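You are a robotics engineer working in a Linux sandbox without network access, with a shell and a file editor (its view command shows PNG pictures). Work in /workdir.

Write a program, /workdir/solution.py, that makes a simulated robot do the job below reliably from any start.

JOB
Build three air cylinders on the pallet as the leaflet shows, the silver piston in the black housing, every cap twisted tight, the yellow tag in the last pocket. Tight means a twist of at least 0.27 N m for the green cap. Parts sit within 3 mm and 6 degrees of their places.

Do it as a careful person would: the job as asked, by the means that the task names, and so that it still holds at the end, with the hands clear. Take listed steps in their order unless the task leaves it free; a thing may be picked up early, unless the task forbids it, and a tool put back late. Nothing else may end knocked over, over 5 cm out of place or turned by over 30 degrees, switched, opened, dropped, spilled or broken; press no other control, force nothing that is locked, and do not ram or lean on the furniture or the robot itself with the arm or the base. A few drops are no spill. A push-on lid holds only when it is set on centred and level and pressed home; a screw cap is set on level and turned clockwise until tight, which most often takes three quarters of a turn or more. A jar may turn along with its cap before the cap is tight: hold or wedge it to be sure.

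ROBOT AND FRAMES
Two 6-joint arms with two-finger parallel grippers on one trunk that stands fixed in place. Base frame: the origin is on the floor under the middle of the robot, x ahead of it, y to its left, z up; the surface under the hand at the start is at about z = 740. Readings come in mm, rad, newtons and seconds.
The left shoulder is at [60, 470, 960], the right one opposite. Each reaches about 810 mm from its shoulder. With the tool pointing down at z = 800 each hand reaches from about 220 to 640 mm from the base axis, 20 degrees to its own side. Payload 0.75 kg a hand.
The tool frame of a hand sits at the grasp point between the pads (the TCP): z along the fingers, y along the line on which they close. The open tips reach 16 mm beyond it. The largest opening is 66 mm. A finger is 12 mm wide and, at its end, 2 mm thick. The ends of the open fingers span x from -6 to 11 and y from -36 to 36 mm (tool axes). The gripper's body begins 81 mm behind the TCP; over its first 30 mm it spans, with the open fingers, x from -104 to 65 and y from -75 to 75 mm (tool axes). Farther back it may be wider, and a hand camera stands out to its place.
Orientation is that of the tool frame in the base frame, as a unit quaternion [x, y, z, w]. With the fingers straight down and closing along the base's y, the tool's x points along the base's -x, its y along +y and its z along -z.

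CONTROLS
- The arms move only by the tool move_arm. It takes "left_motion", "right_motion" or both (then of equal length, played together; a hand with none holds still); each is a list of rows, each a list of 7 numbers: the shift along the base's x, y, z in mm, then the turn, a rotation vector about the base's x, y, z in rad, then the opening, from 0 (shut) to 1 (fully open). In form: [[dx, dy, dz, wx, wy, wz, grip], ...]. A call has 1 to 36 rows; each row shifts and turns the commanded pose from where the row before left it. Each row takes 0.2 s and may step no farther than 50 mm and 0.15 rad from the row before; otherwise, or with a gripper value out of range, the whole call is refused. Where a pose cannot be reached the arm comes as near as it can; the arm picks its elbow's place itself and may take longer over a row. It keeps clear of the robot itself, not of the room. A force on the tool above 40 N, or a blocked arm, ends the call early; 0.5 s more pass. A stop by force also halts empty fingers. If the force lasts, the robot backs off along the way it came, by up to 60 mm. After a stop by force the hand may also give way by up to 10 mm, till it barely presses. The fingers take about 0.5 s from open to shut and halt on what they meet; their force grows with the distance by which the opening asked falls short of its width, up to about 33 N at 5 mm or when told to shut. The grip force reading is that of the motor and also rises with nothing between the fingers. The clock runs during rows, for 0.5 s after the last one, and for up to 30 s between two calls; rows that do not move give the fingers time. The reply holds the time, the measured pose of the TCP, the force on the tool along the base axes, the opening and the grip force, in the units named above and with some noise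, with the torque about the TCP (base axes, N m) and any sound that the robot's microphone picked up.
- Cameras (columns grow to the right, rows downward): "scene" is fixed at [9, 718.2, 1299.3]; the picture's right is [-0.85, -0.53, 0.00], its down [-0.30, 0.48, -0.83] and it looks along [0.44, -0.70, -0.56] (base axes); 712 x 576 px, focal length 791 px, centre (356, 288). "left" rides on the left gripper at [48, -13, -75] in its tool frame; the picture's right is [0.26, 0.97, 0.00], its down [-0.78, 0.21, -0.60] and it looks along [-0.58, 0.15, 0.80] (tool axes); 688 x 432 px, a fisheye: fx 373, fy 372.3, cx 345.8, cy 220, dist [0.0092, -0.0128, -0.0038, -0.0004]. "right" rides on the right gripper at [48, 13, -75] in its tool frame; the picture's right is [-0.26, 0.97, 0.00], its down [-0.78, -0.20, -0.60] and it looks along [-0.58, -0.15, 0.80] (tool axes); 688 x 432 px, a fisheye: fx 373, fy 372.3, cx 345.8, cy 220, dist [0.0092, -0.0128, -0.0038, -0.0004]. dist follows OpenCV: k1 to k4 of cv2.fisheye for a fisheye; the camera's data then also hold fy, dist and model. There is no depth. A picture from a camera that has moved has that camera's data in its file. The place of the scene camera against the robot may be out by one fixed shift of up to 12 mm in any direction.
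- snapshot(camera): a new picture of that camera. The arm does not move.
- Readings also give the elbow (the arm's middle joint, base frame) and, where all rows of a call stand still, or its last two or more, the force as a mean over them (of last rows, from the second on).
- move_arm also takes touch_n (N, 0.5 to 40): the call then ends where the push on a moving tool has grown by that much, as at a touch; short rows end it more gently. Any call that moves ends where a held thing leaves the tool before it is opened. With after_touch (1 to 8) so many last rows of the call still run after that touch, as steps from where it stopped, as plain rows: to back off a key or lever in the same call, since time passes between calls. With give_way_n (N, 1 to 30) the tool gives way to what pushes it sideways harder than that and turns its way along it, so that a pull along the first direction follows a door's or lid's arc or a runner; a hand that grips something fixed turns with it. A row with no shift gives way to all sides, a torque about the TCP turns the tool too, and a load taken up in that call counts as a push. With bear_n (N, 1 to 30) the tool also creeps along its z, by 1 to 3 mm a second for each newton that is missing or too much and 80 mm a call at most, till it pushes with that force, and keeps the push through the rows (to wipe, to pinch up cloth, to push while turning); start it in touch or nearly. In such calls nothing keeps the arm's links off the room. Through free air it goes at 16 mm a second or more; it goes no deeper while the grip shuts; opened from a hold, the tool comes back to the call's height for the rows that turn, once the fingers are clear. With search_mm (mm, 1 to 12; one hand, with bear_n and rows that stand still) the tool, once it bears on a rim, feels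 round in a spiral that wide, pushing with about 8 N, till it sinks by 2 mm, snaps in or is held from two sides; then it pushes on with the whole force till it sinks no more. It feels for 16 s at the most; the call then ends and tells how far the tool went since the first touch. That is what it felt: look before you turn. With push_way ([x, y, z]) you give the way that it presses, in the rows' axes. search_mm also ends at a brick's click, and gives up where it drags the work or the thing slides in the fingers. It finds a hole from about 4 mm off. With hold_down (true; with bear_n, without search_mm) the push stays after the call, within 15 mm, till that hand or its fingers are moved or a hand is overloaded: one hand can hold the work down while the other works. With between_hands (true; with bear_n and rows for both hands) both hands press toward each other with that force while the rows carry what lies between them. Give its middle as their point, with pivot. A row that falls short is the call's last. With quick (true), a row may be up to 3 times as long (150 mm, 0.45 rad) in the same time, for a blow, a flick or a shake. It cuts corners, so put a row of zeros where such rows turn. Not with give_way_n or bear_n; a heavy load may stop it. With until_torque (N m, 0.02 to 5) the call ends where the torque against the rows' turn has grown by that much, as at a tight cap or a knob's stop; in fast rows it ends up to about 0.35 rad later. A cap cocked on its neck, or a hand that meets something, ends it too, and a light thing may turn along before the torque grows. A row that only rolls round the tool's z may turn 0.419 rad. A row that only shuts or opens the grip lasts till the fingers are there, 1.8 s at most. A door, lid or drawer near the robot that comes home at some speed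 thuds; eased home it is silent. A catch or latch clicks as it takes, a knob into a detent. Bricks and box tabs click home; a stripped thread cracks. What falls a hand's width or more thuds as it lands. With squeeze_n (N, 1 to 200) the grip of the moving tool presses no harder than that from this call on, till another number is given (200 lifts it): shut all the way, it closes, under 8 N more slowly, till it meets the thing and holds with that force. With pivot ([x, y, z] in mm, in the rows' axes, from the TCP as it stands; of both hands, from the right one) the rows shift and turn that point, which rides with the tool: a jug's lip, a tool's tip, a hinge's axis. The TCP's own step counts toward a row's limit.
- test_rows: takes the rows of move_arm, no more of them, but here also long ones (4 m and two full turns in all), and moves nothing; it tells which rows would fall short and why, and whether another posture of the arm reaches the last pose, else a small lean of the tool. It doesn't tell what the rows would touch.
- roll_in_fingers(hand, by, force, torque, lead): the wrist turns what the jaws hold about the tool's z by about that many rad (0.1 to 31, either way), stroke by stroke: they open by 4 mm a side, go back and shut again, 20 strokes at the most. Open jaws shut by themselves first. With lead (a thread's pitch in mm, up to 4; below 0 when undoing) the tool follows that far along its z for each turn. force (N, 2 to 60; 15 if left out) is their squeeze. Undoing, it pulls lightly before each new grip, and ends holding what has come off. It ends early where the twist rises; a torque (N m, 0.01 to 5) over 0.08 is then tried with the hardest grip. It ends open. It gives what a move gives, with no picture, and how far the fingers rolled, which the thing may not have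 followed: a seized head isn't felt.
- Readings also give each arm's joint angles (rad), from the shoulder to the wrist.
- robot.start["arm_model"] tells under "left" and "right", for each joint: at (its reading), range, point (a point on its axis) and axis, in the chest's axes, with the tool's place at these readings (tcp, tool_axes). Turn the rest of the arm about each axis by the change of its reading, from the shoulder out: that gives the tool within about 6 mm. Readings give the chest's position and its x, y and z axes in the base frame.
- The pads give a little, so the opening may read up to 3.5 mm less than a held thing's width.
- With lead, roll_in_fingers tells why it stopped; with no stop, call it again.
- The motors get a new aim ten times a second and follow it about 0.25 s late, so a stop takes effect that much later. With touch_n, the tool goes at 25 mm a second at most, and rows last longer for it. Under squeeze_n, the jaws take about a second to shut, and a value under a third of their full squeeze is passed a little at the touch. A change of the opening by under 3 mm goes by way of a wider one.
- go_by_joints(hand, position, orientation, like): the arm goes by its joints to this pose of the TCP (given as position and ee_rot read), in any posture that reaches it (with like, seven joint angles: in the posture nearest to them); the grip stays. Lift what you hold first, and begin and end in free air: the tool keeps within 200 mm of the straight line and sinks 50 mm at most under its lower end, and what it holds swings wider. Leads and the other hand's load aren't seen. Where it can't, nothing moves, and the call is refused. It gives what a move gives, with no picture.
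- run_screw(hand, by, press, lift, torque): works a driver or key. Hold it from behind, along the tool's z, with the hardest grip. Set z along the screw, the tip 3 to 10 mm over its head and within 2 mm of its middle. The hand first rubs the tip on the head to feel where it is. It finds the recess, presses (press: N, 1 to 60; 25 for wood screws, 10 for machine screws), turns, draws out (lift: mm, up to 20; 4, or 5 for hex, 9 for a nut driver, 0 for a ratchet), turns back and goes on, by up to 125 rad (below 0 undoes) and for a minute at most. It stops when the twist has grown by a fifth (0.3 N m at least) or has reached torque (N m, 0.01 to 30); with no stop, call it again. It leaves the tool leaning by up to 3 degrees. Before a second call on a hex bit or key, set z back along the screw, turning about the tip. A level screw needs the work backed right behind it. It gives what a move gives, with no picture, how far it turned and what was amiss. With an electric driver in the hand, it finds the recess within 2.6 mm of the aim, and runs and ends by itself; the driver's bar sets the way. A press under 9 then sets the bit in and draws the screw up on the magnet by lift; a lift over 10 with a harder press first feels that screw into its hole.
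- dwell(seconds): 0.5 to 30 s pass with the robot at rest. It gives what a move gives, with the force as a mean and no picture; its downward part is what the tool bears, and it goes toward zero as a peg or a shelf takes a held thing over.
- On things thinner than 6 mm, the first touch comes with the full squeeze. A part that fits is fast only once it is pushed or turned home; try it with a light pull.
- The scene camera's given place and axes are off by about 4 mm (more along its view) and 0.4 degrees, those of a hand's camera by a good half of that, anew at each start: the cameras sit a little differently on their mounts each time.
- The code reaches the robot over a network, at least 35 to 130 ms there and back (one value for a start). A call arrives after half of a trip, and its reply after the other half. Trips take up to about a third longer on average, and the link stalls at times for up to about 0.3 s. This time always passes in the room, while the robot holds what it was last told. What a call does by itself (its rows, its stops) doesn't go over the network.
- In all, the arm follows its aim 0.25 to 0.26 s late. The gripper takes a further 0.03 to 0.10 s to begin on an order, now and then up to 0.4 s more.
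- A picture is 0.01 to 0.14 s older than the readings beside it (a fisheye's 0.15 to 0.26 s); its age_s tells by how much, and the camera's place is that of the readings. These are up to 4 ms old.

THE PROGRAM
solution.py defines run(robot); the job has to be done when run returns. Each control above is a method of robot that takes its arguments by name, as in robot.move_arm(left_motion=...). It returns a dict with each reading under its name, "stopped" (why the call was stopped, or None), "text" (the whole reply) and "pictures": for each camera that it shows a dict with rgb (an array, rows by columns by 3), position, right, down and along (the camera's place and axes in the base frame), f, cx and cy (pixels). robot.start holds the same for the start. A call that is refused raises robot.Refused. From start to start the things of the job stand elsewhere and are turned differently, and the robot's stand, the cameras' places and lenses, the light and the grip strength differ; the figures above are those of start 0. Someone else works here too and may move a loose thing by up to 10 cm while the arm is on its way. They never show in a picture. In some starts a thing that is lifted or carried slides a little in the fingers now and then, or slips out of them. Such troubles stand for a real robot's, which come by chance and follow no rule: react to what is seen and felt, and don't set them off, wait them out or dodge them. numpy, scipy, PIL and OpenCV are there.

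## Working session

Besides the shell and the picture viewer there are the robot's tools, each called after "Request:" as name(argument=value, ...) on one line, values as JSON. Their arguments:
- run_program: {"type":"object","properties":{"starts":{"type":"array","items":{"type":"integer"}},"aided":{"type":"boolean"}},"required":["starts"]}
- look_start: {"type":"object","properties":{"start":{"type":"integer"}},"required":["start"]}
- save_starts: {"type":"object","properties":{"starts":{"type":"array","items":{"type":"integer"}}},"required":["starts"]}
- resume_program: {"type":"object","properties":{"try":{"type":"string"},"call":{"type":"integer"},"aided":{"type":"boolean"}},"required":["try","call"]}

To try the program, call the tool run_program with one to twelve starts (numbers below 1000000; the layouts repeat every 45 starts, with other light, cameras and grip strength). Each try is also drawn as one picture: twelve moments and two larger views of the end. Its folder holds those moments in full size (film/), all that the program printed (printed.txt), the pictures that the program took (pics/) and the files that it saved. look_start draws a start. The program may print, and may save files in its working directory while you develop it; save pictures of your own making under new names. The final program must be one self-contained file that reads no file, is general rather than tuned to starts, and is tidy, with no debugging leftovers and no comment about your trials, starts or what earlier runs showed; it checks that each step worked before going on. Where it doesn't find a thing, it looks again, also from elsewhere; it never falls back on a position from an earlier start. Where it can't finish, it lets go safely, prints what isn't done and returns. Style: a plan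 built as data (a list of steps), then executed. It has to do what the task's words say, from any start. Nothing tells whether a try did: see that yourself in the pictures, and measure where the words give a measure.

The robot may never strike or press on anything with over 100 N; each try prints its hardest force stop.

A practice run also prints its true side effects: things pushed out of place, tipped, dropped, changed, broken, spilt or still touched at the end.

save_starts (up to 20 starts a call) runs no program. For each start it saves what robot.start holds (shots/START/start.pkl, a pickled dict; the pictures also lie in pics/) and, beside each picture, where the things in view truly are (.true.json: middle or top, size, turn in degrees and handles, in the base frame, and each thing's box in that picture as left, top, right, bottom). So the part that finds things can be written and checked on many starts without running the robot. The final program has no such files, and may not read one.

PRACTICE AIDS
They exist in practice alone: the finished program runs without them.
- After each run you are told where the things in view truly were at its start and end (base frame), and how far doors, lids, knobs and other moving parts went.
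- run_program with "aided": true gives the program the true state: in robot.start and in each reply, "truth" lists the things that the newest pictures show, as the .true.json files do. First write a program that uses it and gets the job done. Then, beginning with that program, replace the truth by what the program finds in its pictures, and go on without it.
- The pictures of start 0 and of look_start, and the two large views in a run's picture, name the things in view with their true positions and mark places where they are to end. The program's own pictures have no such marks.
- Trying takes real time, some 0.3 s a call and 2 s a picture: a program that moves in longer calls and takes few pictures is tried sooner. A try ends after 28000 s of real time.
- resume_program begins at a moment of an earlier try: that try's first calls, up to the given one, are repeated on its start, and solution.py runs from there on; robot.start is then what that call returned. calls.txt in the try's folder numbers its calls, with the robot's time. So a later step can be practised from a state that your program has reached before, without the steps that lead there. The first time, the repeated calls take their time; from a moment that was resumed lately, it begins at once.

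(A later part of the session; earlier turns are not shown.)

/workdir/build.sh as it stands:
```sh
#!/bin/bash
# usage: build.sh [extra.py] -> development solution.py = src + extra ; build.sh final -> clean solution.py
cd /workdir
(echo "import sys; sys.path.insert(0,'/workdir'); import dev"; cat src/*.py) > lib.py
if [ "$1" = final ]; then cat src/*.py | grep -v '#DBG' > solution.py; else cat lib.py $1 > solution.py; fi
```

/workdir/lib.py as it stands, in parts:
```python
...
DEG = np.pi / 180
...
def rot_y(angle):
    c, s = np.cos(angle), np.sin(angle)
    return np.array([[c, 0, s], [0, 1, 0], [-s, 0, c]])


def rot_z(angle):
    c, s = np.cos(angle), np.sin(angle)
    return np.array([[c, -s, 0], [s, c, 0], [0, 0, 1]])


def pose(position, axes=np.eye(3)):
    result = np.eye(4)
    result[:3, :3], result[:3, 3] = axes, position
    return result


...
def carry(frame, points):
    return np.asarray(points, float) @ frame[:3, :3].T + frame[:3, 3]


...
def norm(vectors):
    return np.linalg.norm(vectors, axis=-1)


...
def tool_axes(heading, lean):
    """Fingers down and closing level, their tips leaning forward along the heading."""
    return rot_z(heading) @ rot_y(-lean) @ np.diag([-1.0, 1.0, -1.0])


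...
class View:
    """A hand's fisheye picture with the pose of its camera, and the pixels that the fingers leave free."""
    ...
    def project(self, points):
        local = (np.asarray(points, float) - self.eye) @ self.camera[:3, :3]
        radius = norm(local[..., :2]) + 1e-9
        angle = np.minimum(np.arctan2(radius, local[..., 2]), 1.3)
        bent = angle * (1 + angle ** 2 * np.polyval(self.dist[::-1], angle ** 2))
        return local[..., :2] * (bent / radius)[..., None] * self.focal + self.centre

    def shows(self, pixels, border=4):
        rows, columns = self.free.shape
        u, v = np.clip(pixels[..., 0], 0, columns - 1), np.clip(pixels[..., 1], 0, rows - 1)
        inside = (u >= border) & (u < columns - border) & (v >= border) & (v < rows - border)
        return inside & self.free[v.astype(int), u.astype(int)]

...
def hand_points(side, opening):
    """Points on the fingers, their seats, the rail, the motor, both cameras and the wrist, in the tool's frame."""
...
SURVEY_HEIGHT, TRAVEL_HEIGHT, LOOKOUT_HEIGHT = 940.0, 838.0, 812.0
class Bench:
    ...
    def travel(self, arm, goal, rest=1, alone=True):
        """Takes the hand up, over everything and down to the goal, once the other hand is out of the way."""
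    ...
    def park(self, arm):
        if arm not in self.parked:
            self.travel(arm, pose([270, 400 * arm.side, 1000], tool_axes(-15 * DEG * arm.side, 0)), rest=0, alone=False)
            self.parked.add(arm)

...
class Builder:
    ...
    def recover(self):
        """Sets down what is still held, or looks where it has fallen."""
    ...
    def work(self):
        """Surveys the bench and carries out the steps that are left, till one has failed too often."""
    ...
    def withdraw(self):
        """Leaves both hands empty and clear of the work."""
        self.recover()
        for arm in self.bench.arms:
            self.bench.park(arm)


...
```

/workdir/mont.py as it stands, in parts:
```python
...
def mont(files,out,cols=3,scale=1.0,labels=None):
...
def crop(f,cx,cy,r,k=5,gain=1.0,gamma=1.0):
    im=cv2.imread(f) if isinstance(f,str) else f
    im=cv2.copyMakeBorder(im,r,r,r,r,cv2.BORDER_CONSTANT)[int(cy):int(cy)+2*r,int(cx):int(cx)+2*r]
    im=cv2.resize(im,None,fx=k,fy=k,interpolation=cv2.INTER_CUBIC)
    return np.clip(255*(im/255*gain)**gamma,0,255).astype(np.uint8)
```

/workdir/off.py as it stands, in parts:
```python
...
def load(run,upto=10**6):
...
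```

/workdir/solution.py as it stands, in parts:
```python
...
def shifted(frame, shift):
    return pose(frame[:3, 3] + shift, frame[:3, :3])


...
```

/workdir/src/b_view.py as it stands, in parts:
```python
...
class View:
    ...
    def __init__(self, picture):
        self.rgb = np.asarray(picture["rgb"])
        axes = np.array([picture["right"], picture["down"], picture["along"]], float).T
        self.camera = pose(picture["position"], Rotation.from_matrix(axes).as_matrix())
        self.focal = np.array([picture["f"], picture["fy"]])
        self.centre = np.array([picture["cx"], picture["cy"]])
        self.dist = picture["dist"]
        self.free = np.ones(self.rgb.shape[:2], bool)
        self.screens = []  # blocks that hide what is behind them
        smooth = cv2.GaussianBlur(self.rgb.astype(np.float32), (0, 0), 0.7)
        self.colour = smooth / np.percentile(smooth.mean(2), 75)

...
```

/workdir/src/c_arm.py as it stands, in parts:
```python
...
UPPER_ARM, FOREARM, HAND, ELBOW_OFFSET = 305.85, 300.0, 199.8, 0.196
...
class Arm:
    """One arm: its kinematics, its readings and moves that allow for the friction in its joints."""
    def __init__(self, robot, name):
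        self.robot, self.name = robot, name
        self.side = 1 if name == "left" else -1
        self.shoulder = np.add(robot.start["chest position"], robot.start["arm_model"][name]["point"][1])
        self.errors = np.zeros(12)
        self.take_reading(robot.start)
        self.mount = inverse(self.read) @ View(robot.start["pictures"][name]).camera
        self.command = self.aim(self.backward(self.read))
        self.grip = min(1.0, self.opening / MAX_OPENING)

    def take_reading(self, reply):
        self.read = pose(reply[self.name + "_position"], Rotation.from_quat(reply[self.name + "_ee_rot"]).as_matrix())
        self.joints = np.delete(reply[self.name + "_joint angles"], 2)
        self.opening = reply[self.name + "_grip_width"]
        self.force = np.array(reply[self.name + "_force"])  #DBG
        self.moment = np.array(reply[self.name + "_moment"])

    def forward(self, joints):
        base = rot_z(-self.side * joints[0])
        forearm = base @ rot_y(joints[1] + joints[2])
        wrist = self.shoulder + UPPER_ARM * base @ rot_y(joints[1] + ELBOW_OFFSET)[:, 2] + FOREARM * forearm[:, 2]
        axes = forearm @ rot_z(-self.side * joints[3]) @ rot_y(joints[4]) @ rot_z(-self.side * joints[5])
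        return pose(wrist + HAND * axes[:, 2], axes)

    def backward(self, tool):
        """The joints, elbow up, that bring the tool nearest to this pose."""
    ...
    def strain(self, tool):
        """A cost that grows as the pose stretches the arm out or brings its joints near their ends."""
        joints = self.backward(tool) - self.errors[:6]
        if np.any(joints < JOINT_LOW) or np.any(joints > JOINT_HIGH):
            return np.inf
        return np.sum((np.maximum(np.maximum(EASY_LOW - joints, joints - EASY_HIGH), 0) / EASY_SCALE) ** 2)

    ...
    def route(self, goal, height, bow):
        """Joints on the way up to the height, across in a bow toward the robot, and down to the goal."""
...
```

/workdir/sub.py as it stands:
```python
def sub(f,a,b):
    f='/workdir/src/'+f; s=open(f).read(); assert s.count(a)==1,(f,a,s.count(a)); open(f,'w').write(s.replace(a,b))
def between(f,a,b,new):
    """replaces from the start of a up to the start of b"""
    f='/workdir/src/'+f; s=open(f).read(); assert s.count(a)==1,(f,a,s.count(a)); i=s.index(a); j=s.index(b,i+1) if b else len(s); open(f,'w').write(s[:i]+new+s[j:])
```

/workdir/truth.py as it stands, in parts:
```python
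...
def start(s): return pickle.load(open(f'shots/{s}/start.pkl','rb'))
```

```bash
cd /workdir && cat > e.py <<'EOF'
from sub import *
sub('c_arm.py','''        self.take_reading(robot.start)
        self.mount =''','''        self.take_reading(robot.start)
        self.home = self.read
        self.mount =''')
sub('l_job.py','''        """Leaves both hands empty and clear of the work."""
        self.recover()
        for arm in self.bench.arms:
            self.bench.park(arm)
''','''        """Leaves both hands empty and clear of the work, where they were at first."""
        self.recover()
        for arm in self.bench.arms:
            self.bench.park(arm)
        for arm in self.bench.arms:
            self.bench.travel(arm, arm.home, alone=False)
''')
EOF
python e.py && ./build.sh && cat > t32.py <<'EOF'
import pickle,glob,numpy as np,types
from lib import *
from scipy.spatial import cKDTree
def body(arm,j):
    t=arm.forward(j); base=rot_z(-arm.side*j[0]); elbow=arm.shoulder+UPPER_ARM*base@rot_y(j[1]+ELBOW_OFFSET)[:,2]; wrist=t[:3,3]-HAND*t[:3,2]
    return np.r_[carry(t,hand_points(arm.side,66)),np.linspace(arm.shoulder,elbow,15),np.linspace(elbow,wrist,15)]
out=[]
for f in sorted(glob.glob('shots/*/start.pkl')):
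    s=pickle.load(open(f,'rb')); r=types.SimpleNamespace(start=s); arms=[Arm(r,'right'),Arm(r,'left')]
    at={a:a.backward(pose([270,400*a.side,1000],tool_axes(-15*DEG*a.side,0))) for a in arms}; d=[];low=[];far=[]
    for a,o in(arms,arms[::-1]):
        a.read=a.forward(at[a])
        for j in sum(a.route(a.home,TRAVEL_HEIGHT,0),[]):
            at[a]=j; b=body(a,j); d.append(cKDTree(body(o,at[o])).query(b)[0].min()); low.append(b[:-30,2].min()); far.append(b[:,0].max())
    out.append((min(d),d[-1],min(low),max(far),max(a.strain(a.home) for a in arms)))
out=np.array(out); print(out.min(0),out.max(0)); print((out[:,1]-out[:,0]).max()); print(np.sort(out[:,0])[:10]); print(np.sort(out[:,4])[-10:])
EOF
python t32.py
```

```text
[ 37.9   37.9  941.   419.12   0.  ] [645.79 668.65 983.4  550.23   8.74]
36.31957094313009
[ 37.9   88.37  92.18  92.85 100.43 101.7  109.78 113.9  115.32 116.58]
[0.26 0.62 0.9  1.23 1.39 1.46 3.1  4.81 4.82 8.74]
```

```bash
cd /workdir && cat > e.py <<'EOF'
from sub import *
sub('c_arm.py','''        self.home = self.read
''','''        self.home = shifted(self.read, [0, 40 * self.side, 0])
''')
sub('l_job.py','''clear of the work, where they were at first."""''','''clear of the work, about where they were at first."""''')
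sub('b_view.py','''        self.rgb = np.asarray(picture["rgb"])
''','''        rgb = np.asarray(picture["rgb"], np.float32)
        self.rgb = np.asarray(picture["rgb"])  #DBG
''')
sub('b_view.py','np.ones(self.rgb.shape[:2], bool)','np.ones(rgb.shape[:2], bool)')
sub('b_view.py','cv2.GaussianBlur(self.rgb.astype(np.float32), (0, 0), 0.7)','cv2.GaussianBlur(rgb, (0, 0), 0.7)')
EOF
python e.py && ./build.sh && python t32.py && ./build.sh final && grep -n -i -E "dev\.|DBG|open\(|\bstart [0-9]|trial|\brun [0-9]|\.rgb|\.force" solution.py; python -c "
import solution; print(len(solution.PLAN)); [print(s) for s in solution.PLAN]"; wc solution.py; awk 'length>120' solution.py | wc -l; grep -n -B3 -A3 '^# ------' solution.py | cut -c1-60 | head -120
```

```text
[117.65 117.65 941.   409.34   0.  ] [645.79 704.8  983.4  557.99   0.21]
72.23643271192446
[117.65 166.69 168.01 172.85 173.06 181.61 187.23 188.63 193.86 194.64]
[0.   0.   0.   0.   0.   0.   0.   0.   0.   0.21]
16
fit the red housing (back left pocket)
fit the black housing (back right pocket)
fit the silver housing (front right pocket)
fit the black piston (back left pocket)
fit the silver piston (back right pocket)
fit the black piston (front right pocket)
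fit the spring (back left pocket)
fit the spring (back right pocket)
fit the spring (front right pocket)
fit the green cap (back left pocket)
tighten the cylinder (back left pocket)
fit the green cap (back right pocket)
tighten the cylinder (back right pocket)
fit the green cap (front right pocket)
tighten the cylinder (front right pocket)
fit the yellow tag (front left pocket)
  2381  14089 118263 solution.py
0
14-from scipy.spatial import ConvexHull
15-from scipy.spatial.transform import Rotation
16-
17:# -------------------------------------------------------
18-
19-DEG = np.pi / 180
20-UP = np.array([0.0, 0.0, 1.0])
--
117-            print(f"{reason}; trying again")
118-
119-
120:# ------------------------------------------------------
121-
122-class View:
123-    """A hand's fisheye picture with the pose of its cam
--
347-        low, high = np.transpose([self.red, self.blue, s
348-        return np.all((values > low) & (values < high), 
349-
350:# ------------------------------------------------------
351-
352-UPPER_ARM, FOREARM, HAND, ELBOW_OFFSET = 305.85, 300.0, 
353-JOINT_LOW = np.array([-3.0, -1.75, 0.42, -2.9, 0.2, -2.9
--
617-        for view in views:
618-            self.place(view)
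619-            self.hide_fingers(view)
620:# ------------------------------------------------------
621-
622-TABLE, PALLET_TOP, POCKET_DEPTH = 740.0, 775.0, 4.0
623-POCKET_RADIUS, POCKET_X, POCKET_Y = 20.68, 59.42, 35.03
--
797-            contrasts.append(grey.std() / grey.mean())
798-    return np.median(contrasts) if contrasts else 0.1
799-
800:# ------------------------------------------------------
801-# A part's frame has its origin in the middle of its foo
802-
803-RADIUS, HOUSING_HEIGHT, TUBE_HEIGHT, CAP_HEIGHT, CAP_PLA
--
1090-    plate = UP * (CAP_HEIGHT - CAP_PLATE / 2)
1091-    return replace(fit, frame=shifted(frame, carry(fit.
1092-
1093:# -----------------------------------------------------
1094-
1095-def box_corners(x, y, z):
1096-    return np.array(list(itertools.product(x, y, z)), f
--
1145-    aside, above = beside(points[:, None], *blocks.T[:-
1146-    return np.hypot(np.maximum(aside, 0), np.maximum(ab
1147-
1148:# -----------------------------------------------------
1149-
1150-LEAFLET_LEAN, LEAFLET_LENGTH, LEAFLET_TOP = 26.8 * DEG,
1151-PALLET_HALF, PALLET_CORNER = (79.0, 51.5), 7.0
--
1588-        return found
1589-
1590-
1591:# -----------------------------------------------------
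1592-
1593-LEANS, LYING_LEANS = np.arange(-20, 41, 10) * DEG, np.a
1594-STEEP_LEANS, HEADINGS = LYING_LEANS[abs(LYING_LEANS) > 
--
1823-        return cheapest(moves)
1824-
1825-
1826:# -----------------------------------------------------
1827-
1828-# Where a part is tried, from the middle of its place a
1829-SEARCH = [np.zeros(3)] * 2 + [1.1 * rot_z(k * 144 * DEG
--
2063-        return mouth[2] - load.frame[2, 3] > 2.4
2064-
2065-
2066:# -----------------------------------------------------
2067-
2068-MEETING = np.array([340.0, 50.0, 900.0])  # where one h
2069-SIDE_HEADING, SIDE_GRIP, SIDE_GRIP_HEIGHT = 97 * DEG, n
--
2228-            self.hand_back()
2229-
2230-
2231:# -----------------------------------------------------
2232-
2233-@dataclass(frozen=True)
2234-class Step:
```

```bash
cd /workdir && python - <<'EOF'
import glob
for k,f in enumerate(sorted(glob.glob('src/*.py'))):
    s=open(f).read().strip('\n')+'\n'
    open(f,'w').write(('\n\n' if k else '')+s)
EOF
./build.sh final && python -c "import solution" && cp solution.py final_v1.py && rm -rf src_bak45 && cp -r src src_bak45 && md5sum solution.py && df -h /workdir | tail -1
```

```text
7754056542bf9779356a7a90e5aaf7cf  solution.py
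/dev/vda        252G  5.3G   76G   7% /
```

Request:
run_program(starts=[1004,1005,1006,1007,1008,1009,1010,1011,1012,1013,1014,1015])

```text
start 1004: the program ran to its end; ended at 1112 s after 735 calls; force stops 0; side effects: none; picture: runs/046_start1004/film.png
truly, at the start (base frame, mm): assembly pallet middle [430.0, -40.0, 757.0], turned -90.0 degrees; red housing middle [563.0, -111.0, 752.0], turned 90.0 degrees; black piston middle [332.0, 44.0, 750.0], turned 6.0 degrees; bronze spring middle [563.0, -56.0, 748.0], turned 173.0 degrees; black housing middle [322.0, -15.0, 752.0], turned -161.0 degrees; silver piston middle [423.0, -204.0, 764.0], turned 74.0 degrees; bronze spring middle [570.0, -171.0, 748.0], turned -165.0 degrees; silver housing middle [235.0, -14.0, 752.0], turned -67.0 degrees; black piston middle [326.0, -100.0, 750.0], turned -27.0 degrees; bronze spring middle [304.0, -235.0, 762.0], turned -161.0 degrees; yellow data tag middle [264.0, 148.0, 749.0], turned -124.0 degrees; green cap middle [368.0, 133.0, 765.0], turned -71.0 degrees; green cap middle [436.0, 156.0, 765.0], turned -71.0 degrees; green cap middle [504.0, 179.0, 765.0], turned -71.0 degrees; piston holder middle [384.0, -216.0, 750.0], turned -88.0 degrees; cap holder middle [436.0, 156.0, 752.0], turned -71.0 degrees
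truly, at the end (base frame, mm): assembly pallet middle [429.0, -40.0, 757.0], turned -90.0 degrees; red housing middle [465.0, 18.0, 783.0], turned 103.0 degrees; black housing middle [465.0, -99.0, 783.0], turned -87.0 degrees; silver housing middle [393.0, -100.0, 783.0], turned -68.0 degrees; black piston middle [393.0, -99.0, 784.0], turned -27.0 degrees; yellow data tag middle [394.0, 19.0, 780.0], turned -34.0 degrees; green cap middle [465.0, 18.0, 796.0], turned -152.0 degrees; green cap middle [465.0, -99.0, 796.0], turned 155.0 degrees; green cap middle [393.0, -100.0, 796.0], turned 37.0 degrees; piston holder middle [384.0, -216.0, 750.0], turned -88.0 degrees; cap holder middle [436.0, 156.0, 752.0], turned -71.0 degrees; red t-shirt middle [483.0, 318.0, 764.0]
fit the spring (back right pocket): no spring could be taken where one had been seen
the cap turns but does not take; trying again
the cap turns but does not take; trying again

start 1005: the program ran to its end; ended at 1321 s after 910 calls; force stops 0; side effects: none; picture: runs/046_start1005/film.png
truly, at the start (base frame, mm): assembly pallet middle [480.0, 57.0, 757.0], turned -88.0 degrees; red housing middle [363.0, 74.0, 752.0], turned -109.0 degrees; black piston middle [516.0, -151.0, 750.0], turned -34.0 degrees; bronze spring middle [572.0, 114.0, 748.0], turned -144.0 degrees; black housing middle [343.0, -16.0, 752.0], turned -111.0 degrees; silver piston middle [468.0, -148.0, 750.0], turned -137.0 degrees; bronze spring middle [346.0, -161.0, 748.0], turned -42.0 degrees; silver housing middle [306.0, 145.0, 752.0], turned -105.0 degrees; black piston middle [610.0, -13.0, 750.0], turned -119.0 degrees; bronze spring middle [357.0, 148.0, 748.0], turned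 -94.0 degrees; yellow data tag middle [425.0, 313.0, 749.0], turned -97.0 degrees; green cap middle [444.0, 229.0, 765.0], turned -103.0 degrees; green cap middle [514.0, 213.0, 765.0], turned -103.0 degrees; green cap middle [584.0, 197.0, 765.0], turned -103.0 degrees; cap holder middle [514.0, 213.0, 752.0], turned -103.0 degrees; piston holder middle [440.0, -95.0, 750.0], turned -90.0 degrees
truly, at the end (base frame, mm): assembly pallet middle [479.0, 57.0, 757.0], turned -88.0 degrees; red housing middle [513.0, 117.0, 783.0], turned -113.0 degrees; bronze spring middle [445.0, -5.0, 786.0], turned 20.0 degrees; black housing middle [515.0, -2.0, 783.0], turned -94.0 degrees; silver housing middle [445.0, -3.0, 783.0], turned 13.0 degrees; black piston middle [445.0, -3.0, 784.0], turned -177.0 degrees; yellow data tag middle [441.0, 116.0, 780.0], turned 79.0 degrees; green cap middle [445.0, -3.0, 796.0], turned -107.0 degrees; green cap middle [513.0, 117.0, 796.0], turned -8.0 degrees; green cap middle [515.0, -2.0, 796.0], turned 128.0 degrees; cap holder middle [514.0, 213.0, 752.0], turned -103.0 degrees; piston holder middle [440.0, -95.0, 750.0], turned -90.0 degrees; red t-shirt middle [533.0, 418.0, 764.0]
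fit the black piston (back left pocket): the fingers do not get far enough down beside the black piston
fit the black piston (back left pocket): no black piston could be taken where one had been seen
the cap turns but does not take; trying again
the left hand does not hold the cylinder; trying again
the left hand does not hold the cylinder; trying again
the cap is not to be seen; trying again
the cap is not to be seen; trying again
the cap is not to be seen; trying again
tighten the cylinder (front right pocket): the cap is not to be seen
the right hand does not hold the cylinder; trying again

start 1006: the program ran to its end; ended at 967 s after 639 calls; force stops 0; side effects: none; picture: runs/046_start1006/film.png
truly, at the start (base frame, mm): assembly pallet middle [390.0, 157.0, 757.0], turned -93.0 degrees; red housing middle [521.0, 188.0, 752.0], turned -70.0 degrees; black piston middle [287.0, 47.0, 750.0], turned -149.0 degrees; bronze spring middle [240.0, -55.0, 747.0], turned 2.0 degrees; black housing middle [270.0, 137.0, 752.0], turned 112.0 degrees; silver piston middle [492.0, 71.0, 750.0], turned 172.0 degrees; bronze spring middle [334.0, -45.0, 748.0], turned -81.0 degrees; silver housing middle [228.0, 208.0, 752.0], turned 160.0 degrees; black piston middle [274.0, -30.0, 750.0], turned 12.0 degrees; bronze spring middle [511.0, -49.0, 748.0], turned -127.0 degrees; yellow data tag middle [288.0, 386.0, 749.0], turned 77.0 degrees; green cap middle [280.0, 299.0, 765.0], turned -85.0 degrees; green cap middle [351.0, 305.0, 765.0], turned -85.0 degrees; green cap middle [423.0, 311.0, 765.0], turned -85.0 degrees; piston holder middle [340.0, 5.0, 750.0], turned -90.0 degrees; cap holder middle [351.0, 305.0, 752.0], turned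 -85.0 degrees
truly, at the end (base frame, mm): assembly pallet middle [390.0, 157.0, 757.0], turned -93.0 degrees; red housing middle [428.0, 214.0, 783.0], turned -53.0 degrees; bronze spring middle [349.0, 102.0, 786.0], turned -49.0 degrees; black housing middle [421.0, 95.0, 783.0], turned 115.0 degrees; silver piston middle [421.0, 94.0, 784.0], turned 171.0 degrees; silver housing middle [351.0, 101.0, 783.0], turned 156.0 degrees; black piston middle [350.0, 101.0, 784.0], turned 12.0 degrees; bronze spring middle [420.0, 94.0, 786.0], turned -68.0 degrees; yellow data tag middle [357.0, 219.0, 780.0], turned 76.0 degrees; green cap middle [351.0, 101.0, 796.0], turned -84.0 degrees; green cap middle [421.0, 95.0, 796.0], turned -126.0 degrees; green cap middle [428.0, 214.0, 796.0], turned -53.0 degrees; piston holder middle [340.0, 5.0, 750.0], turned -90.0 degrees; cap holder middle [351.0, 305.0, 752.0], turned -85.0 degrees; red t-shirt middle [433.0, 518.0, 764.0]; leaflet middle [670.0, 210.0, 873.0], turned -90.0 degrees
fit the silver housing (front right pocket): no silver housing could be taken where one had been seen

start 1007: the program ran to its end; ended at 982 s after 642 calls; force stops 0; side effects: none; picture: runs/046_start1007/film.png
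truly, at the start (base frame, mm): assembly pallet middle [430.0, 10.0, 757.0], turned -90.0 degrees; red housing middle [543.0, 113.0, 752.0], turned -142.0 degrees; black piston middle [331.0, -189.0, 750.0], turned -169.0 degrees; bronze spring middle [308.0, -84.0, 748.0], turned 117.0 degrees; black housing middle [235.0, -74.0, 752.0], turned -97.0 degrees; silver piston middle [399.0, -215.0, 750.0], turned -149.0 degrees; bronze spring middle [527.0, -24.0, 748.0], turned -38.0 degrees; silver housing middle [287.0, -3.0, 752.0], turned 35.0 degrees; black piston middle [570.0, -19.0, 750.0], turned 20.0 degrees; bronze spring middle [347.0, -101.0, 748.0], turned -166.0 degrees; yellow data tag middle [299.0, 80.0, 749.0], turned 167.0 degrees; green cap middle [325.0, 186.0, 765.0], turned -81.0 degrees; green cap middle [396.0, 197.0, 765.0], turned -81.0 degrees; green cap middle [468.0, 208.0, 765.0], turned -81.0 degrees; cap holder middle [396.0, 197.0, 752.0], turned -81.0 degrees; piston holder middle [390.0, -145.0, 750.0], turned -90.0 degrees
truly, at the end (base frame, mm): assembly pallet middle [430.0, 11.0, 757.0], turned -90.0 degrees; red housing middle [464.0, 70.0, 783.0], turned -138.0 degrees; silver housing middle [395.0, -49.0, 783.0], turned -127.0 degrees; yellow data tag middle [395.0, 69.0, 780.0], turned 168.0 degrees; green cap middle [395.0, -49.0, 796.0], turned 99.0 degrees; green cap middle [465.0, -48.0, 796.0], turned -174.0 degrees; green cap middle [464.0, 70.0, 796.0], turned -137.0 degrees; cap holder middle [396.0, 197.0, 752.0], turned -81.0 degrees; red t-shirt middle [483.0, 368.0, 764.0]; piston holder middle [390.0, -145.0, 750.0], turned -90.0 degrees; leaflet middle [728.0, 25.0, 873.0], turned -95.0 degrees
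fit the black piston (back left pocket): the black piston is no longer under the hand
fit the black piston (back left pocket): no black piston could be taken where one had been seen

start 1008: the program ran to its end; ended at 1044 s after 699 calls; force stops 0; side effects: none; picture: runs/046_start1008/film.png
truly, at the start (base frame, mm): assembly pallet middle [430.0, -90.0, 757.0], turned -90.0 degrees; red housing middle [324.0, -71.0, 752.0], turned -172.0 degrees; black piston middle [245.0, -231.0, 764.0], turned -95.0 degrees; bronze spring middle [558.0, -282.0, 748.0], turned -38.0 degrees; black housing middle [267.0, -145.0, 752.0], turned -109.0 degrees; silver piston middle [279.0, -242.0, 764.0], turned 74.0 degrees; bronze spring middle [527.0, -15.0, 748.0], turned -152.0 degrees; silver housing middle [263.0, -16.0, 752.0], turned -90.0 degrees; black piston middle [519.0, -111.0, 750.0], turned -83.0 degrees; bronze spring middle [393.0, -314.0, 748.0], turned -150.0 degrees; yellow data tag middle [236.0, 83.0, 749.0], turned -114.0 degrees; green cap middle [362.0, 119.0, 765.0], turned -103.0 degrees; green cap middle [432.0, 102.0, 765.0], turned -103.0 degrees; green cap middle [502.0, 85.0, 765.0], turned -103.0 degrees; cap holder middle [432.0, 102.0, 752.0], turned -103.0 degrees; piston holder middle [375.0, -241.0, 750.0], turned -95.0 degrees
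truly, at the end (base frame, mm): assembly pallet middle [428.0, -91.0, 757.0], turned -90.0 degrees; red housing middle [463.0, -32.0, 783.0], turned 109.0 degrees; bronze spring middle [463.0, -34.0, 786.0], turned -88.0 degrees; black housing middle [463.0, -151.0, 783.0], turned -111.0 degrees; silver housing middle [393.0, -150.0, 783.0], turned -90.0 degrees; black piston middle [463.0, -33.0, 784.0], turned -27.0 degrees; yellow data tag middle [393.0, -31.0, 780.0], turned -10.0 degrees; green cap middle [463.0, -32.0, 796.0], turned 112.0 degrees; green cap middle [463.0, -151.0, 796.0], turned -104.0 degrees; green cap middle [393.0, -150.0, 796.0], turned 15.0 degrees; cap holder middle [432.0, 102.0, 752.0], turned -103.0 degrees; piston holder middle [375.0, -241.0, 750.0], turned -95.0 degrees; red t-shirt middle [483.0, 268.0, 764.0]; leaflet middle [733.0, -39.0, 873.0], turned -93.0 degrees
fit the black housing (back right pocket): no black housing could be taken where one had been seen
the cap turns but does not take; trying again

start 1009: the program ran to its end; ended at 1080 s after 716 calls; force stops 0; side effects: none; picture: runs/046_start1009/film.png
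truly, at the start (base frame, mm): assembly pallet middle [440.0, 104.0, 757.0], turned -87.0 degrees; red housing middle [547.0, 242.0, 752.0], turned 147.0 degrees; black piston middle [324.0, -98.0, 750.0], turned -175.0 degrees; bronze spring middle [278.0, -21.0, 762.0], turned -104.0 degrees; black housing middle [258.0, 118.0, 752.0], turned -179.0 degrees; silver piston middle [370.0, 27.0, 746.0], turned 21.0 degrees; bronze spring middle [571.0, -13.0, 748.0], turned 97.0 degrees; silver housing middle [323.0, 160.0, 752.0], turned -116.0 degrees; black piston middle [571.0, -100.0, 750.0], turned 67.0 degrees; bronze spring middle [340.0, 104.0, 748.0], turned -74.0 degrees; yellow data tag middle [517.0, 310.0, 749.0], turned -89.0 degrees; green cap middle [294.0, 289.0, 765.0], turned -99.0 degrees; green cap middle [365.0, 277.0, 765.0], turned -99.0 degrees; green cap middle [436.0, 265.0, 765.0], turned -99.0 degrees; piston holder middle [384.0, -38.0, 750.0], turned -89.0 degrees; cap holder middle [365.0, 277.0, 752.0], turned -99.0 degrees
truly, at the end (base frame, mm): assembly pallet middle [445.0, 119.0, 757.0], turned -91.0 degrees; red housing middle [480.0, 178.0, 783.0], turned 142.0 degrees; black piston middle [480.0, 179.0, 784.0], turned -164.0 degrees; black housing middle [479.0, 60.0, 783.0], turned -79.0 degrees; silver housing middle [411.0, 60.0, 783.0], turned -120.0 degrees; bronze spring middle [480.0, 178.0, 786.0], turned -72.0 degrees; yellow data tag middle [411.0, 179.0, 780.0], turned -88.0 degrees; green cap middle [411.0, 60.0, 796.0], turned 120.0 degrees; green cap middle [479.0, 60.0, 796.0], turned -78.0 degrees; green cap middle [480.0, 178.0, 796.0], turned -97.0 degrees; piston holder middle [384.0, -38.0, 750.0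], turned -89.0 degrees; cap holder middle [364.0, 277.0, 752.0], turned -99.0 degrees; red t-shirt middle [483.0, 468.0, 764.0]
fit the silver piston (back right pocket): no silver piston could be taken where one had been seen

start 1010: the program ran to its end; ended at 1123 s after 759 calls; force stops 0; side effects: none; picture: runs/046_start1010/film.png
truly, at the start (base frame, mm): assembly pallet middle [410.0, 81.0, 757.0], turned -91.0 degrees; red housing middle [272.0, 64.0, 752.0], turned -115.0 degrees; black piston middle [331.0, -51.0, 750.0], turned 28.0 degrees; bronze spring middle [517.0, 15.0, 748.0], turned 83.0 degrees; black housing middle [279.0, -7.0, 752.0], turned -82.0 degrees; silver piston middle [545.0, 111.0, 750.0], turned 156.0 degrees; bronze spring middle [568.0, -49.0, 748.0], turned -116.0 degrees; silver housing middle [292.0, 151.0, 752.0], turned -95.0 degrees; black piston middle [451.0, -165.0, 747.0], turned -131.0 degrees; bronze spring middle [526.0, -134.0, 748.0], turned -55.0 degrees; yellow data tag middle [252.0, 224.0, 749.0], turned -108.0 degrees; green cap middle [362.0, 242.0, 765.0], turned -78.0 degrees; green cap middle [432.0, 256.0, 765.0], turned -78.0 degrees; green cap middle [503.0, 271.0, 765.0], turned -78.0 degrees; piston holder middle [363.0, -102.0, 750.0], turned -89.0 degrees; cap holder middle [432.0, 256.0, 752.0], turned -78.0 degrees
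truly, at the end (base frame, mm): assembly pallet middle [410.0, 83.0, 757.0], turned -92.0 degrees; red housing middle [446.0, 141.0, 783.0], turned -114.0 degrees; black piston middle [446.0, 141.0, 784.0], turned 45.0 degrees; bronze spring middle [445.0, 139.0, 786.0], turned 115.0 degrees; black housing middle [443.0, 23.0, 783.0], turned 36.0 degrees; silver housing middle [373.0, 24.0, 783.0], turned 7.0 degrees; yellow data tag middle [378.0, 143.0, 780.0], turned -108.0 degrees; green cap middle [446.0, 141.0, 796.0], turned 135.0 degrees; green cap middle [443.0, 23.0, 796.0], turned 62.0 degrees; green cap middle [373.0, 24.0, 796.0], turned 8.0 degrees; piston holder middle [363.0, -102.0, 750.0], turned -89.0 degrees; cap holder middle [432.0, 257.0, 752.0], turned -78.0 degrees; red t-shirt middle [483.0, 418.0, 764.0]; leaflet middle [727.0, 85.0, 873.0], turned -86.0 degrees
fit the red housing (back left pocket): the red housing is no longer under the hand
fit the red housing (back left pocket): no red housing could be taken where one had been seen
the cap turns but does not take; trying again
the cap turns but does not take; trying again

start 1011: the program ran to its end; ended at 1654 s after 1059 calls; force stops 0; side effects: none; picture: runs/046_start1011/film.png
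truly, at the start (base frame, mm): assembly pallet middle [432.0, 12.0, 757.0], turned -93.0 degrees; red housing middle [318.0, 35.0, 752.0], turned 65.0 degrees; black piston middle [342.0, -187.0, 750.0], turned 23.0 degrees; bronze spring middle [553.0, -98.0, 748.0], turned 77.0 degrees; black housing middle [305.0, -42.0, 752.0], turned -94.0 degrees; silver piston middle [310.0, -97.0, 750.0], turned 10.0 degrees; bronze spring middle [405.0, -110.0, 748.0], turned 118.0 degrees; silver housing middle [238.0, 50.0, 752.0], turned -71.0 degrees; black piston middle [448.0, -121.0, 764.0], turned -70.0 degrees; bronze spring middle [564.0, -3.0, 748.0], turned 0.0 degrees; yellow data tag middle [271.0, 196.0, 749.0], turned -119.0 degrees; green cap middle [389.0, 205.0, 765.0], turned -93.0 degrees; green cap middle [461.0, 201.0, 765.0], turned -93.0 degrees; green cap middle [533.0, 198.0, 765.0], turned -93.0 degrees; piston holder middle [390.0, -145.0, 750.0], turned -90.0 degrees; cap holder middle [461.0, 201.0, 752.0], turned -93.0 degrees
truly, at the end (base frame, mm): assembly pallet middle [432.0, 9.0, 757.0], turned -94.0 degrees; red housing middle [470.0, 66.0, 783.0], turned 64.0 degrees; black piston middle [392.0, -47.0, 784.0], turned 30.0 degrees; black housing middle [462.0, -54.0, 783.0], turned -83.0 degrees; bronze spring middle [391.0, -48.0, 786.0], turned 43.0 degrees; silver housing middle [392.0, -48.0, 783.0], turned -71.0 degrees; yellow data tag middle [401.0, 70.0, 780.0], turned -119.0 degrees; green cap middle [462.0, -54.0, 796.0], turned -106.0 degrees; green cap middle [470.0, 66.0, 796.0], turned -176.0 degrees; green cap middle [392.0, -48.0, 796.0], turned 168.0 degrees; piston holder middle [390.0, -145.0, 750.0], turned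 -90.0 degrees; cap holder middle [461.0, 202.0, 752.0], turned -92.0 degrees; red t-shirt middle [483.0, 368.0, 764.0]
fit the spring (back right pocket): the spring does not sit in its place
fit the spring (back right pocket): no spring could be taken where one had been seen
fit the spring (back right pocket): the back right pocket is not to be seen
fit the spring (back right pocket): the spring does not sit in its place
fit the spring (back right pocket): no spring could be taken where one had been seen
the cap turns but does not take; trying again

start 1012: the program ran to its end; ended at 1017 s after 655 calls; force stops 0; side effects: none; picture: runs/046_start1012/film.png
truly, at the start (base frame, mm): assembly pallet middle [430.0, 10.0, 757.0], turned -90.0 degrees; red housing middle [277.0, 41.0, 752.0], turned -79.0 degrees; black piston middle [317.0, -34.0, 750.0], turned 77.0 degrees; bronze spring middle [534.0, -89.0, 748.0], turned 155.0 degrees; black housing middle [250.0, -19.0, 752.0], turned -88.0 degrees; silver piston middle [539.0, 56.0, 750.0], turned 97.0 degrees; bronze spring middle [369.0, -166.0, 762.0], turned -153.0 degrees; silver housing middle [266.0, 106.0, 752.0], turned -67.0 degrees; black piston middle [291.0, -213.0, 750.0], turned 127.0 degrees; bronze spring middle [334.0, -103.0, 748.0], turned 124.0 degrees; yellow data tag middle [573.0, -21.0, 749.0], turned 58.0 degrees; green cap middle [285.0, 192.0, 765.0], turned -93.0 degrees; green cap middle [357.0, 188.0, 765.0], turned -93.0 degrees; green cap middle [429.0, 184.0, 765.0], turned -93.0 degrees; piston holder middle [390.0, -145.0, 750.0], turned -90.0 degrees; cap holder middle [357.0, 188.0, 752.0], turned -93.0 degrees
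truly, at the end (base frame, mm): assembly pallet middle [429.0, 10.0, 757.0], turned -90.0 degrees; red housing middle [465.0, 69.0, 783.0], turned -67.0 degrees; black housing middle [464.0, -49.0, 783.0], turned -161.0 degrees; silver housing middle [395.0, -48.0, 783.0], turned -67.0 degrees; black piston middle [394.0, -48.0, 784.0], turned 125.0 degrees; yellow data tag middle [395.0, 69.0, 780.0], turned 102.0 degrees; green cap middle [395.0, -48.0, 796.0], turned 157.0 degrees; green cap middle [465.0, 69.0, 796.0], turned 54.0 degrees; green cap middle [464.0, -49.0, 796.0], turned -47.0 degrees; piston holder middle [390.0, -145.0, 750.0], turned -90.0 degrees; cap holder middle [357.0, 188.0, 752.0], turned -93.0 degrees; red t-shirt middle [483.0, 368.0, 764.0]
the cap turns but does not take; trying again

start 1013: the program ran to its end; ended at 1285 s after 911 calls; force stops 0; side effects: none; picture: runs/046_start1013/film.png
truly, at the start (base frame, mm): assembly pallet middle [447.0, 18.0, 757.0], turned -93.0 degrees; red housing middle [305.0, 10.0, 752.0], turned -90.0 degrees; black piston middle [422.0, -189.0, 750.0], turned 142.0 degrees; bronze spring middle [573.0, -173.0, 748.0], turned 145.0 degrees; black housing middle [275.0, -52.0, 752.0], turned -153.0 degrees; silver piston middle [571.0, 21.0, 750.0], turned -84.0 degrees; bronze spring middle [307.0, 52.0, 748.0], turned 179.0 degrees; silver housing middle [231.0, 18.0, 752.0], turned -87.0 degrees; black piston middle [377.0, -107.0, 750.0], turned -52.0 degrees; bronze spring middle [561.0, -218.0, 748.0], turned 40.0 degrees; yellow data tag middle [374.0, 268.0, 749.0], turned -89.0 degrees; green cap middle [341.0, 190.0, 765.0], turned -85.0 degrees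; green cap middle [412.0, 196.0, 765.0], turned -85.0 degrees; green cap middle [484.0, 202.0, 765.0], turned -85.0 degrees; cap holder middle [412.0, 196.0, 752.0], turned -85.0 degrees; piston holder middle [390.0, -145.0, 750.0], turned -90.0 degrees
truly, at the end (base frame, mm): assembly pallet middle [447.0, 17.0, 757.0], turned -94.0 degrees; red housing middle [486.0, 74.0, 783.0], turned -61.0 degrees; black piston middle [486.0, 74.0, 784.0], turned -27.0 degrees; black housing middle [478.0, -44.0, 783.0], turned -93.0 degrees; bronze spring middle [486.0, 76.0, 786.0], turned -175.0 degrees; silver housing middle [408.0, -40.0, 783.0], turned 49.0 degrees; yellow data tag middle [417.0, 80.0, 780.0], turned -89.0 degrees; green cap middle [478.0, -44.0, 796.0], turned 99.0 degrees; green cap middle [486.0, 74.0, 796.0], turned 163.0 degrees; green cap middle [408.0, -40.0, 796.0], turned 171.0 degrees; cap holder middle [412.0, 197.0, 752.0], turned -85.0 degrees; piston holder middle [390.0, -145.0, 750.0], turned -90.0 degrees; red t-shirt middle [483.0, 368.0, 764.0]
the cap turns but does not take; trying again
the cap turns but does not take; trying again
the cap turns but does not take; trying again
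the cap turns but does not take; trying again

start 1014: the program ran to its end; ended at 994 s after 675 calls; force stops 0; side effects: none; picture: runs/046_start1014/film.png
truly, at the start (base frame, mm): assembly pallet middle [500.0, 62.0, 757.0], turned -88.0 degrees; red housing middle [388.0, 89.0, 752.0], turned -85.0 degrees; black piston middle [363.0, -16.0, 750.0], turned -32.0 degrees; bronze spring middle [517.0, -94.0, 762.0], turned -180.0 degrees; black housing middle [300.0, 42.0, 752.0], turned -76.0 degrees; silver piston middle [600.0, 53.0, 750.0], turned -132.0 degrees; bronze spring middle [349.0, -60.0, 762.0], turned -176.0 degrees; silver housing middle [293.0, 140.0, 752.0], turned -66.0 degrees; black piston middle [529.0, -141.0, 750.0], turned 12.0 degrees; bronze spring middle [430.0, -84.0, 762.0], turned 177.0 degrees; yellow data tag middle [407.0, 309.0, 749.0], turned -91.0 degrees; green cap middle [417.0, 211.0, 765.0], turned -84.0 degrees; green cap middle [489.0, 219.0, 765.0], turned -84.0 degrees; green cap middle [560.0, 227.0, 765.0], turned -84.0 degrees; piston holder middle [437.0, -80.0, 750.0], turned -90.0 degrees; cap holder middle [489.0, 219.0, 752.0], turned -84.0 degrees
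truly, at the end (base frame, mm): assembly pallet middle [500.0, 62.0, 757.0], turned -89.0 degrees; red housing middle [532.0, 123.0, 783.0], turned -157.0 degrees; black piston middle [532.0, 122.0, 784.0], turned -48.0 degrees; black housing middle [537.0, 2.0, 783.0], turned 24.0 degrees; bronze spring middle [531.0, 123.0, 786.0], turned 140.0 degrees; silver housing middle [466.0, 1.0, 783.0], turned 171.0 degrees; yellow data tag middle [463.0, 121.0, 780.0], turned -91.0 degrees; green cap middle [537.0, 2.0, 796.0], turned 146.0 degrees; green cap middle [532.0, 123.0, 796.0], turned -172.0 degrees; green cap middle [466.0, 1.0, 796.0], turned 36.0 degrees; piston holder middle [437.0, -80.0, 750.0], turned -90.0 degrees; cap holder middle [489.0, 219.0, 752.0], turned -84.0 degrees; red t-shirt middle [533.0, 418.0, 764.0]
the cap turns but does not take; trying again

start 1015: the program ran to its end; ended at 1154 s after 767 calls; force stops 0; side effects: none; picture: runs/046_start1015/film.png
truly, at the start (base frame, mm): assembly pallet middle [484.0, 63.0, 757.0], turned 88.0 degrees; red housing middle [358.0, 60.0, 752.0], turned 7.0 degrees; black piston middle [360.0, -139.0, 747.0], turned 49.0 degrees; bronze spring middle [574.0, 200.0, 748.0], turned 38.0 degrees; black housing middle [284.0, 229.0, 752.0], turned 114.0 degrees; silver piston middle [342.0, 158.0, 750.0], turned -138.0 degrees; bronze spring middle [344.0, -151.0, 748.0], turned -94.0 degrees; silver housing middle [242.0, 11.0, 752.0], turned -88.0 degrees; black piston middle [333.0, 118.0, 750.0], turned 179.0 degrees; bronze spring middle [537.0, -70.0, 748.0], turned -141.0 degrees; yellow data tag middle [234.0, 166.0, 749.0], turned -96.0 degrees; green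 cap middle [373.0, 236.0, 765.0], turned -94.0 degrees; green cap middle [445.0, 231.0, 765.0], turned -94.0 degrees; green cap middle [517.0, 225.0, 765.0], turned -94.0 degrees; piston holder middle [377.0, -83.0, 750.0], turned -96.0 degrees; cap holder middle [445.0, 231.0, 752.0], turned -94.0 degrees
truly, at the end (base frame, mm): assembly pallet middle [483.0, 63.0, 757.0], turned 88.0 degrees; red housing middle [445.0, 5.0, 783.0], turned 22.0 degrees; bronze spring middle [446.0, 2.0, 786.0], turned -56.0 degrees; black housing middle [450.0, 123.0, 783.0], turned 113.0 degrees; silver housing middle [521.0, 120.0, 783.0], turned 29.0 degrees; black piston middle [446.0, 4.0, 784.0], turned -167.0 degrees; yellow data tag middle [516.0, 3.0, 780.0], turned 13.0 degrees; green cap middle [450.0, 123.0, 796.0], turned 98.0 degrees; green cap middle [521.0, 120.0, 796.0], turned 148.0 degrees; green cap middle [445.0, 5.0, 796.0], turned 142.0 degrees; piston holder middle [377.0, -83.0, 750.0], turned -96.0 degrees; cap holder middle [445.0, 231.0, 752.0], turned -94.0 degrees; red t-shirt middle [483.0, 418.0, 764.0]
fit the spring (front right pocket): the fingers do not get far enough down beside the spring
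the cap turns but does not take; trying again
```

```bash
cd /workdir && ls runs/046_start1011 && ls runs/046_start1011/pics | wc -l && ls runs/046_start1011/pics | head -8 && ls runs/046_start1011/pics | tail -8 && ls runs/046_start1011/film && cat mont.py
```

```text
calls.txt
film
film.png
pics
printed.txt
solution.py
384
000_left.json
000_left.png
000_right.json
000_right.png
000_scene.json
000_scene.png
003_right.json
003_right.png
979_right.json
979_right.png
983_left.json
983_left.png
985_left.json
985_left.png
994_left.json
994_left.png
00_0s.png
01_78s.png
02_116s.png
03_182s.png
04_257s.png
05_396s.png
06_557s.png
07_802s.png
08_942s.png
09_1170s.png
10_1369s.png
11_1654s.png
import sys,cv2,numpy as np
def mont(files,out,cols=3,scale=1.0,labels=None):
    ims=[]
    for i,f in enumerate(files):
        im=cv2.imread(f) if isinstance(f,str) else f.copy()
        if scale!=1: im=cv2.resize(im,None,fx=scale,fy=scale,interpolation=cv2.INTER_AREA if scale<1 else cv2.INTER_CUBIC)
        if labels: cv2.putText(im,str(labels[i]),(5,18),0,0.6,(0,255,255),2)
        ims.append(im)
    h=max(i.shape[0] for i in ims); w=max(i.shape[1] for i in ims)
    rows=(len(ims)+cols-1)//cols
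    M=np.zeros((rows*h,cols*w,3),np.uint8)
    for i,im in enumerate(ims):
        M[i//cols*h:i//cols*h+im.shape[0],i%cols*w:i%cols*w+im.shape[1]]=im
    cv2.imwrite(out,M)
def crop(f,cx,cy,r,k=5,gain=1.0,gamma=1.0):
    im=cv2.imread(f) if isinstance(f,str) else f
    im=cv2.copyMakeBorder(im,r,r,r,r,cv2.BORDER_CONSTANT)[int(cy):int(cy)+2*r,int(cx):int(cx)+2*r]
    im=cv2.resize(im,None,fx=k,fy=k,interpolation=cv2.INTER_CUBIC)
    return np.clip(255*(im/255*gain)**gamma,0,255).astype(np.uint8)
```

View /workdir/runs/046_start1011/film.png

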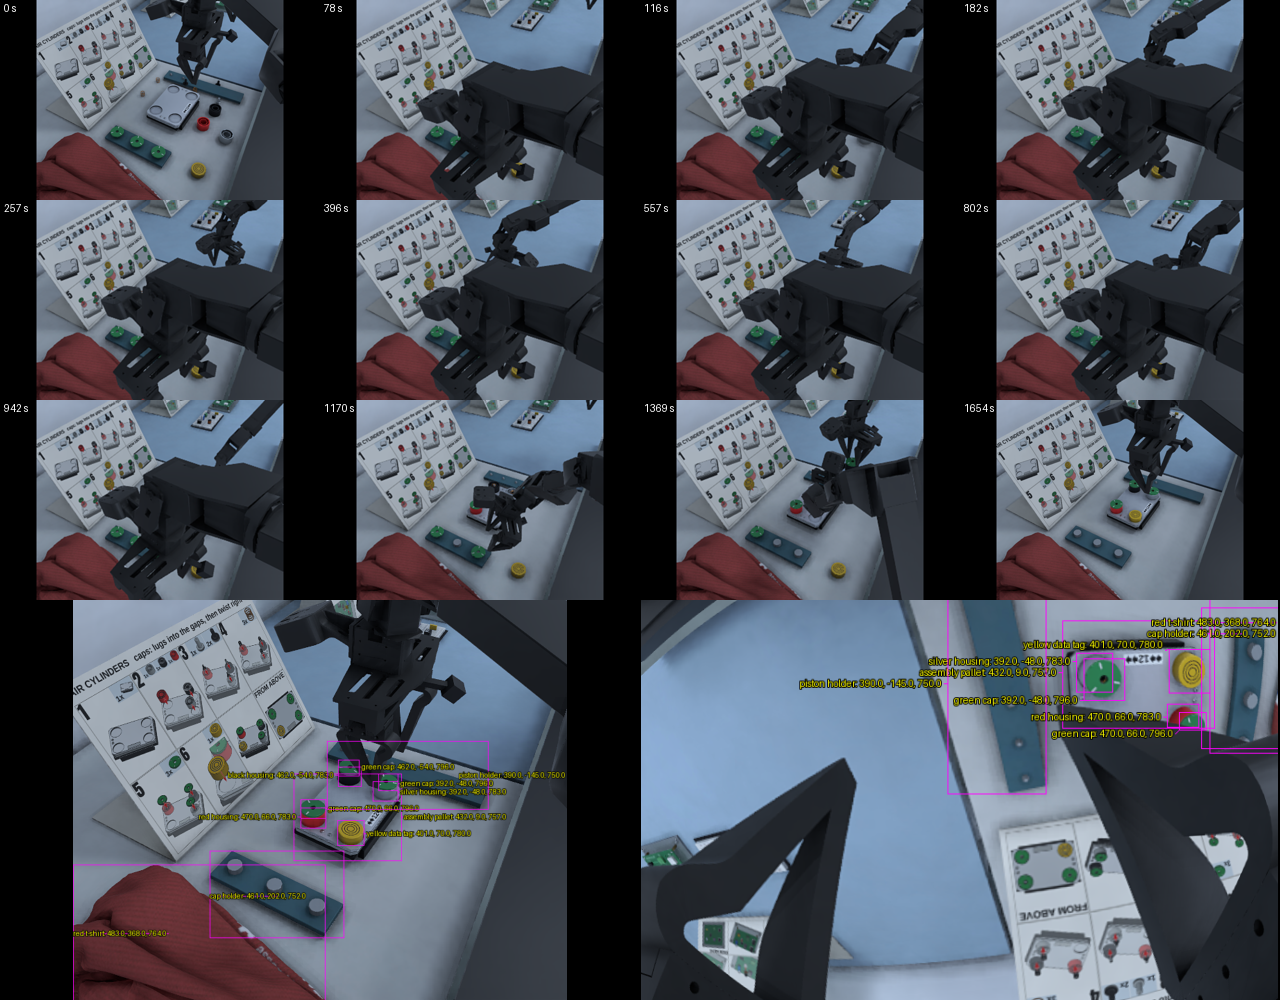

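```bash
cd /workdir && cat runs/046_start1011/pics/003_right.json; cat > fp.py <<'EOF'
"""fp.py RUN a b x y z [r maxdist]: crops of the program's own pictures about a point"""
import sys,glob,json,cv2,numpy as np
from lib import *
from mont import *
def pics(run,a=0,b=10**6):
    fs=sorted(glob.glob(f'/workdir/runs/{run}/pics/*.json'),key=lambda f:int(f.split('/')[-1].split('_')[0]))
    for f in fs:
        n=int(f.split('/')[-1].split('_')[0])
        if not a<=n<=b or 'scene' in f or 'true' in f: continue
        d=json.load(open(f)); d['rgb']=cv2.imread(f[:-4]+'png')[...,::-1]; v=View(d); v.n=n; v.name=f.split('_')[-1][0]; yield v
if __name__=='__main__':
    run,a,b=sys.argv[1],int(sys.argv[2]),int(sys.argv[3]); p=np.array(sys.argv[4:7],float); r=int(sys.argv[7]) if len(sys.argv)>7 else 70; far=float(sys.argv[8]) if len(sys.argv)>8 else 175
    ims=[];lab=[]
    for v in pics(run,a,b):
        c=v.project(p)
        if v.shows(c) and norm(p-v.eye)<far: ims.append(cv2.resize(crop(v.rgb[...,::-1].copy(),*c,r,1,1.15,0.7),(180,180),interpolation=cv2.INTER_CUBIC)); lab.append(f'{v.n}{v.name}')
    print(len(ims)); mont(ims[:56],'v/a.png',8,1,lab)
EOF
python fp.py 046_start1011 190 800 464 -50 795 75
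```

```text
{"position": [215.2, -205.9, 1018.6], "right": [-0.0011, 0.9989, -0.0469], "down": [0.8902, 0.0223, 0.4549], "along": [0.4555, -0.0413, -0.8893], "f": 373.0, "cx": 345.8, "cy": 220.0, "fy": 372.3, "dist": [0.0092, -0.0128, -0.0038, -0.0004], "model": "fisheye", "age_s": 0.231}57
```

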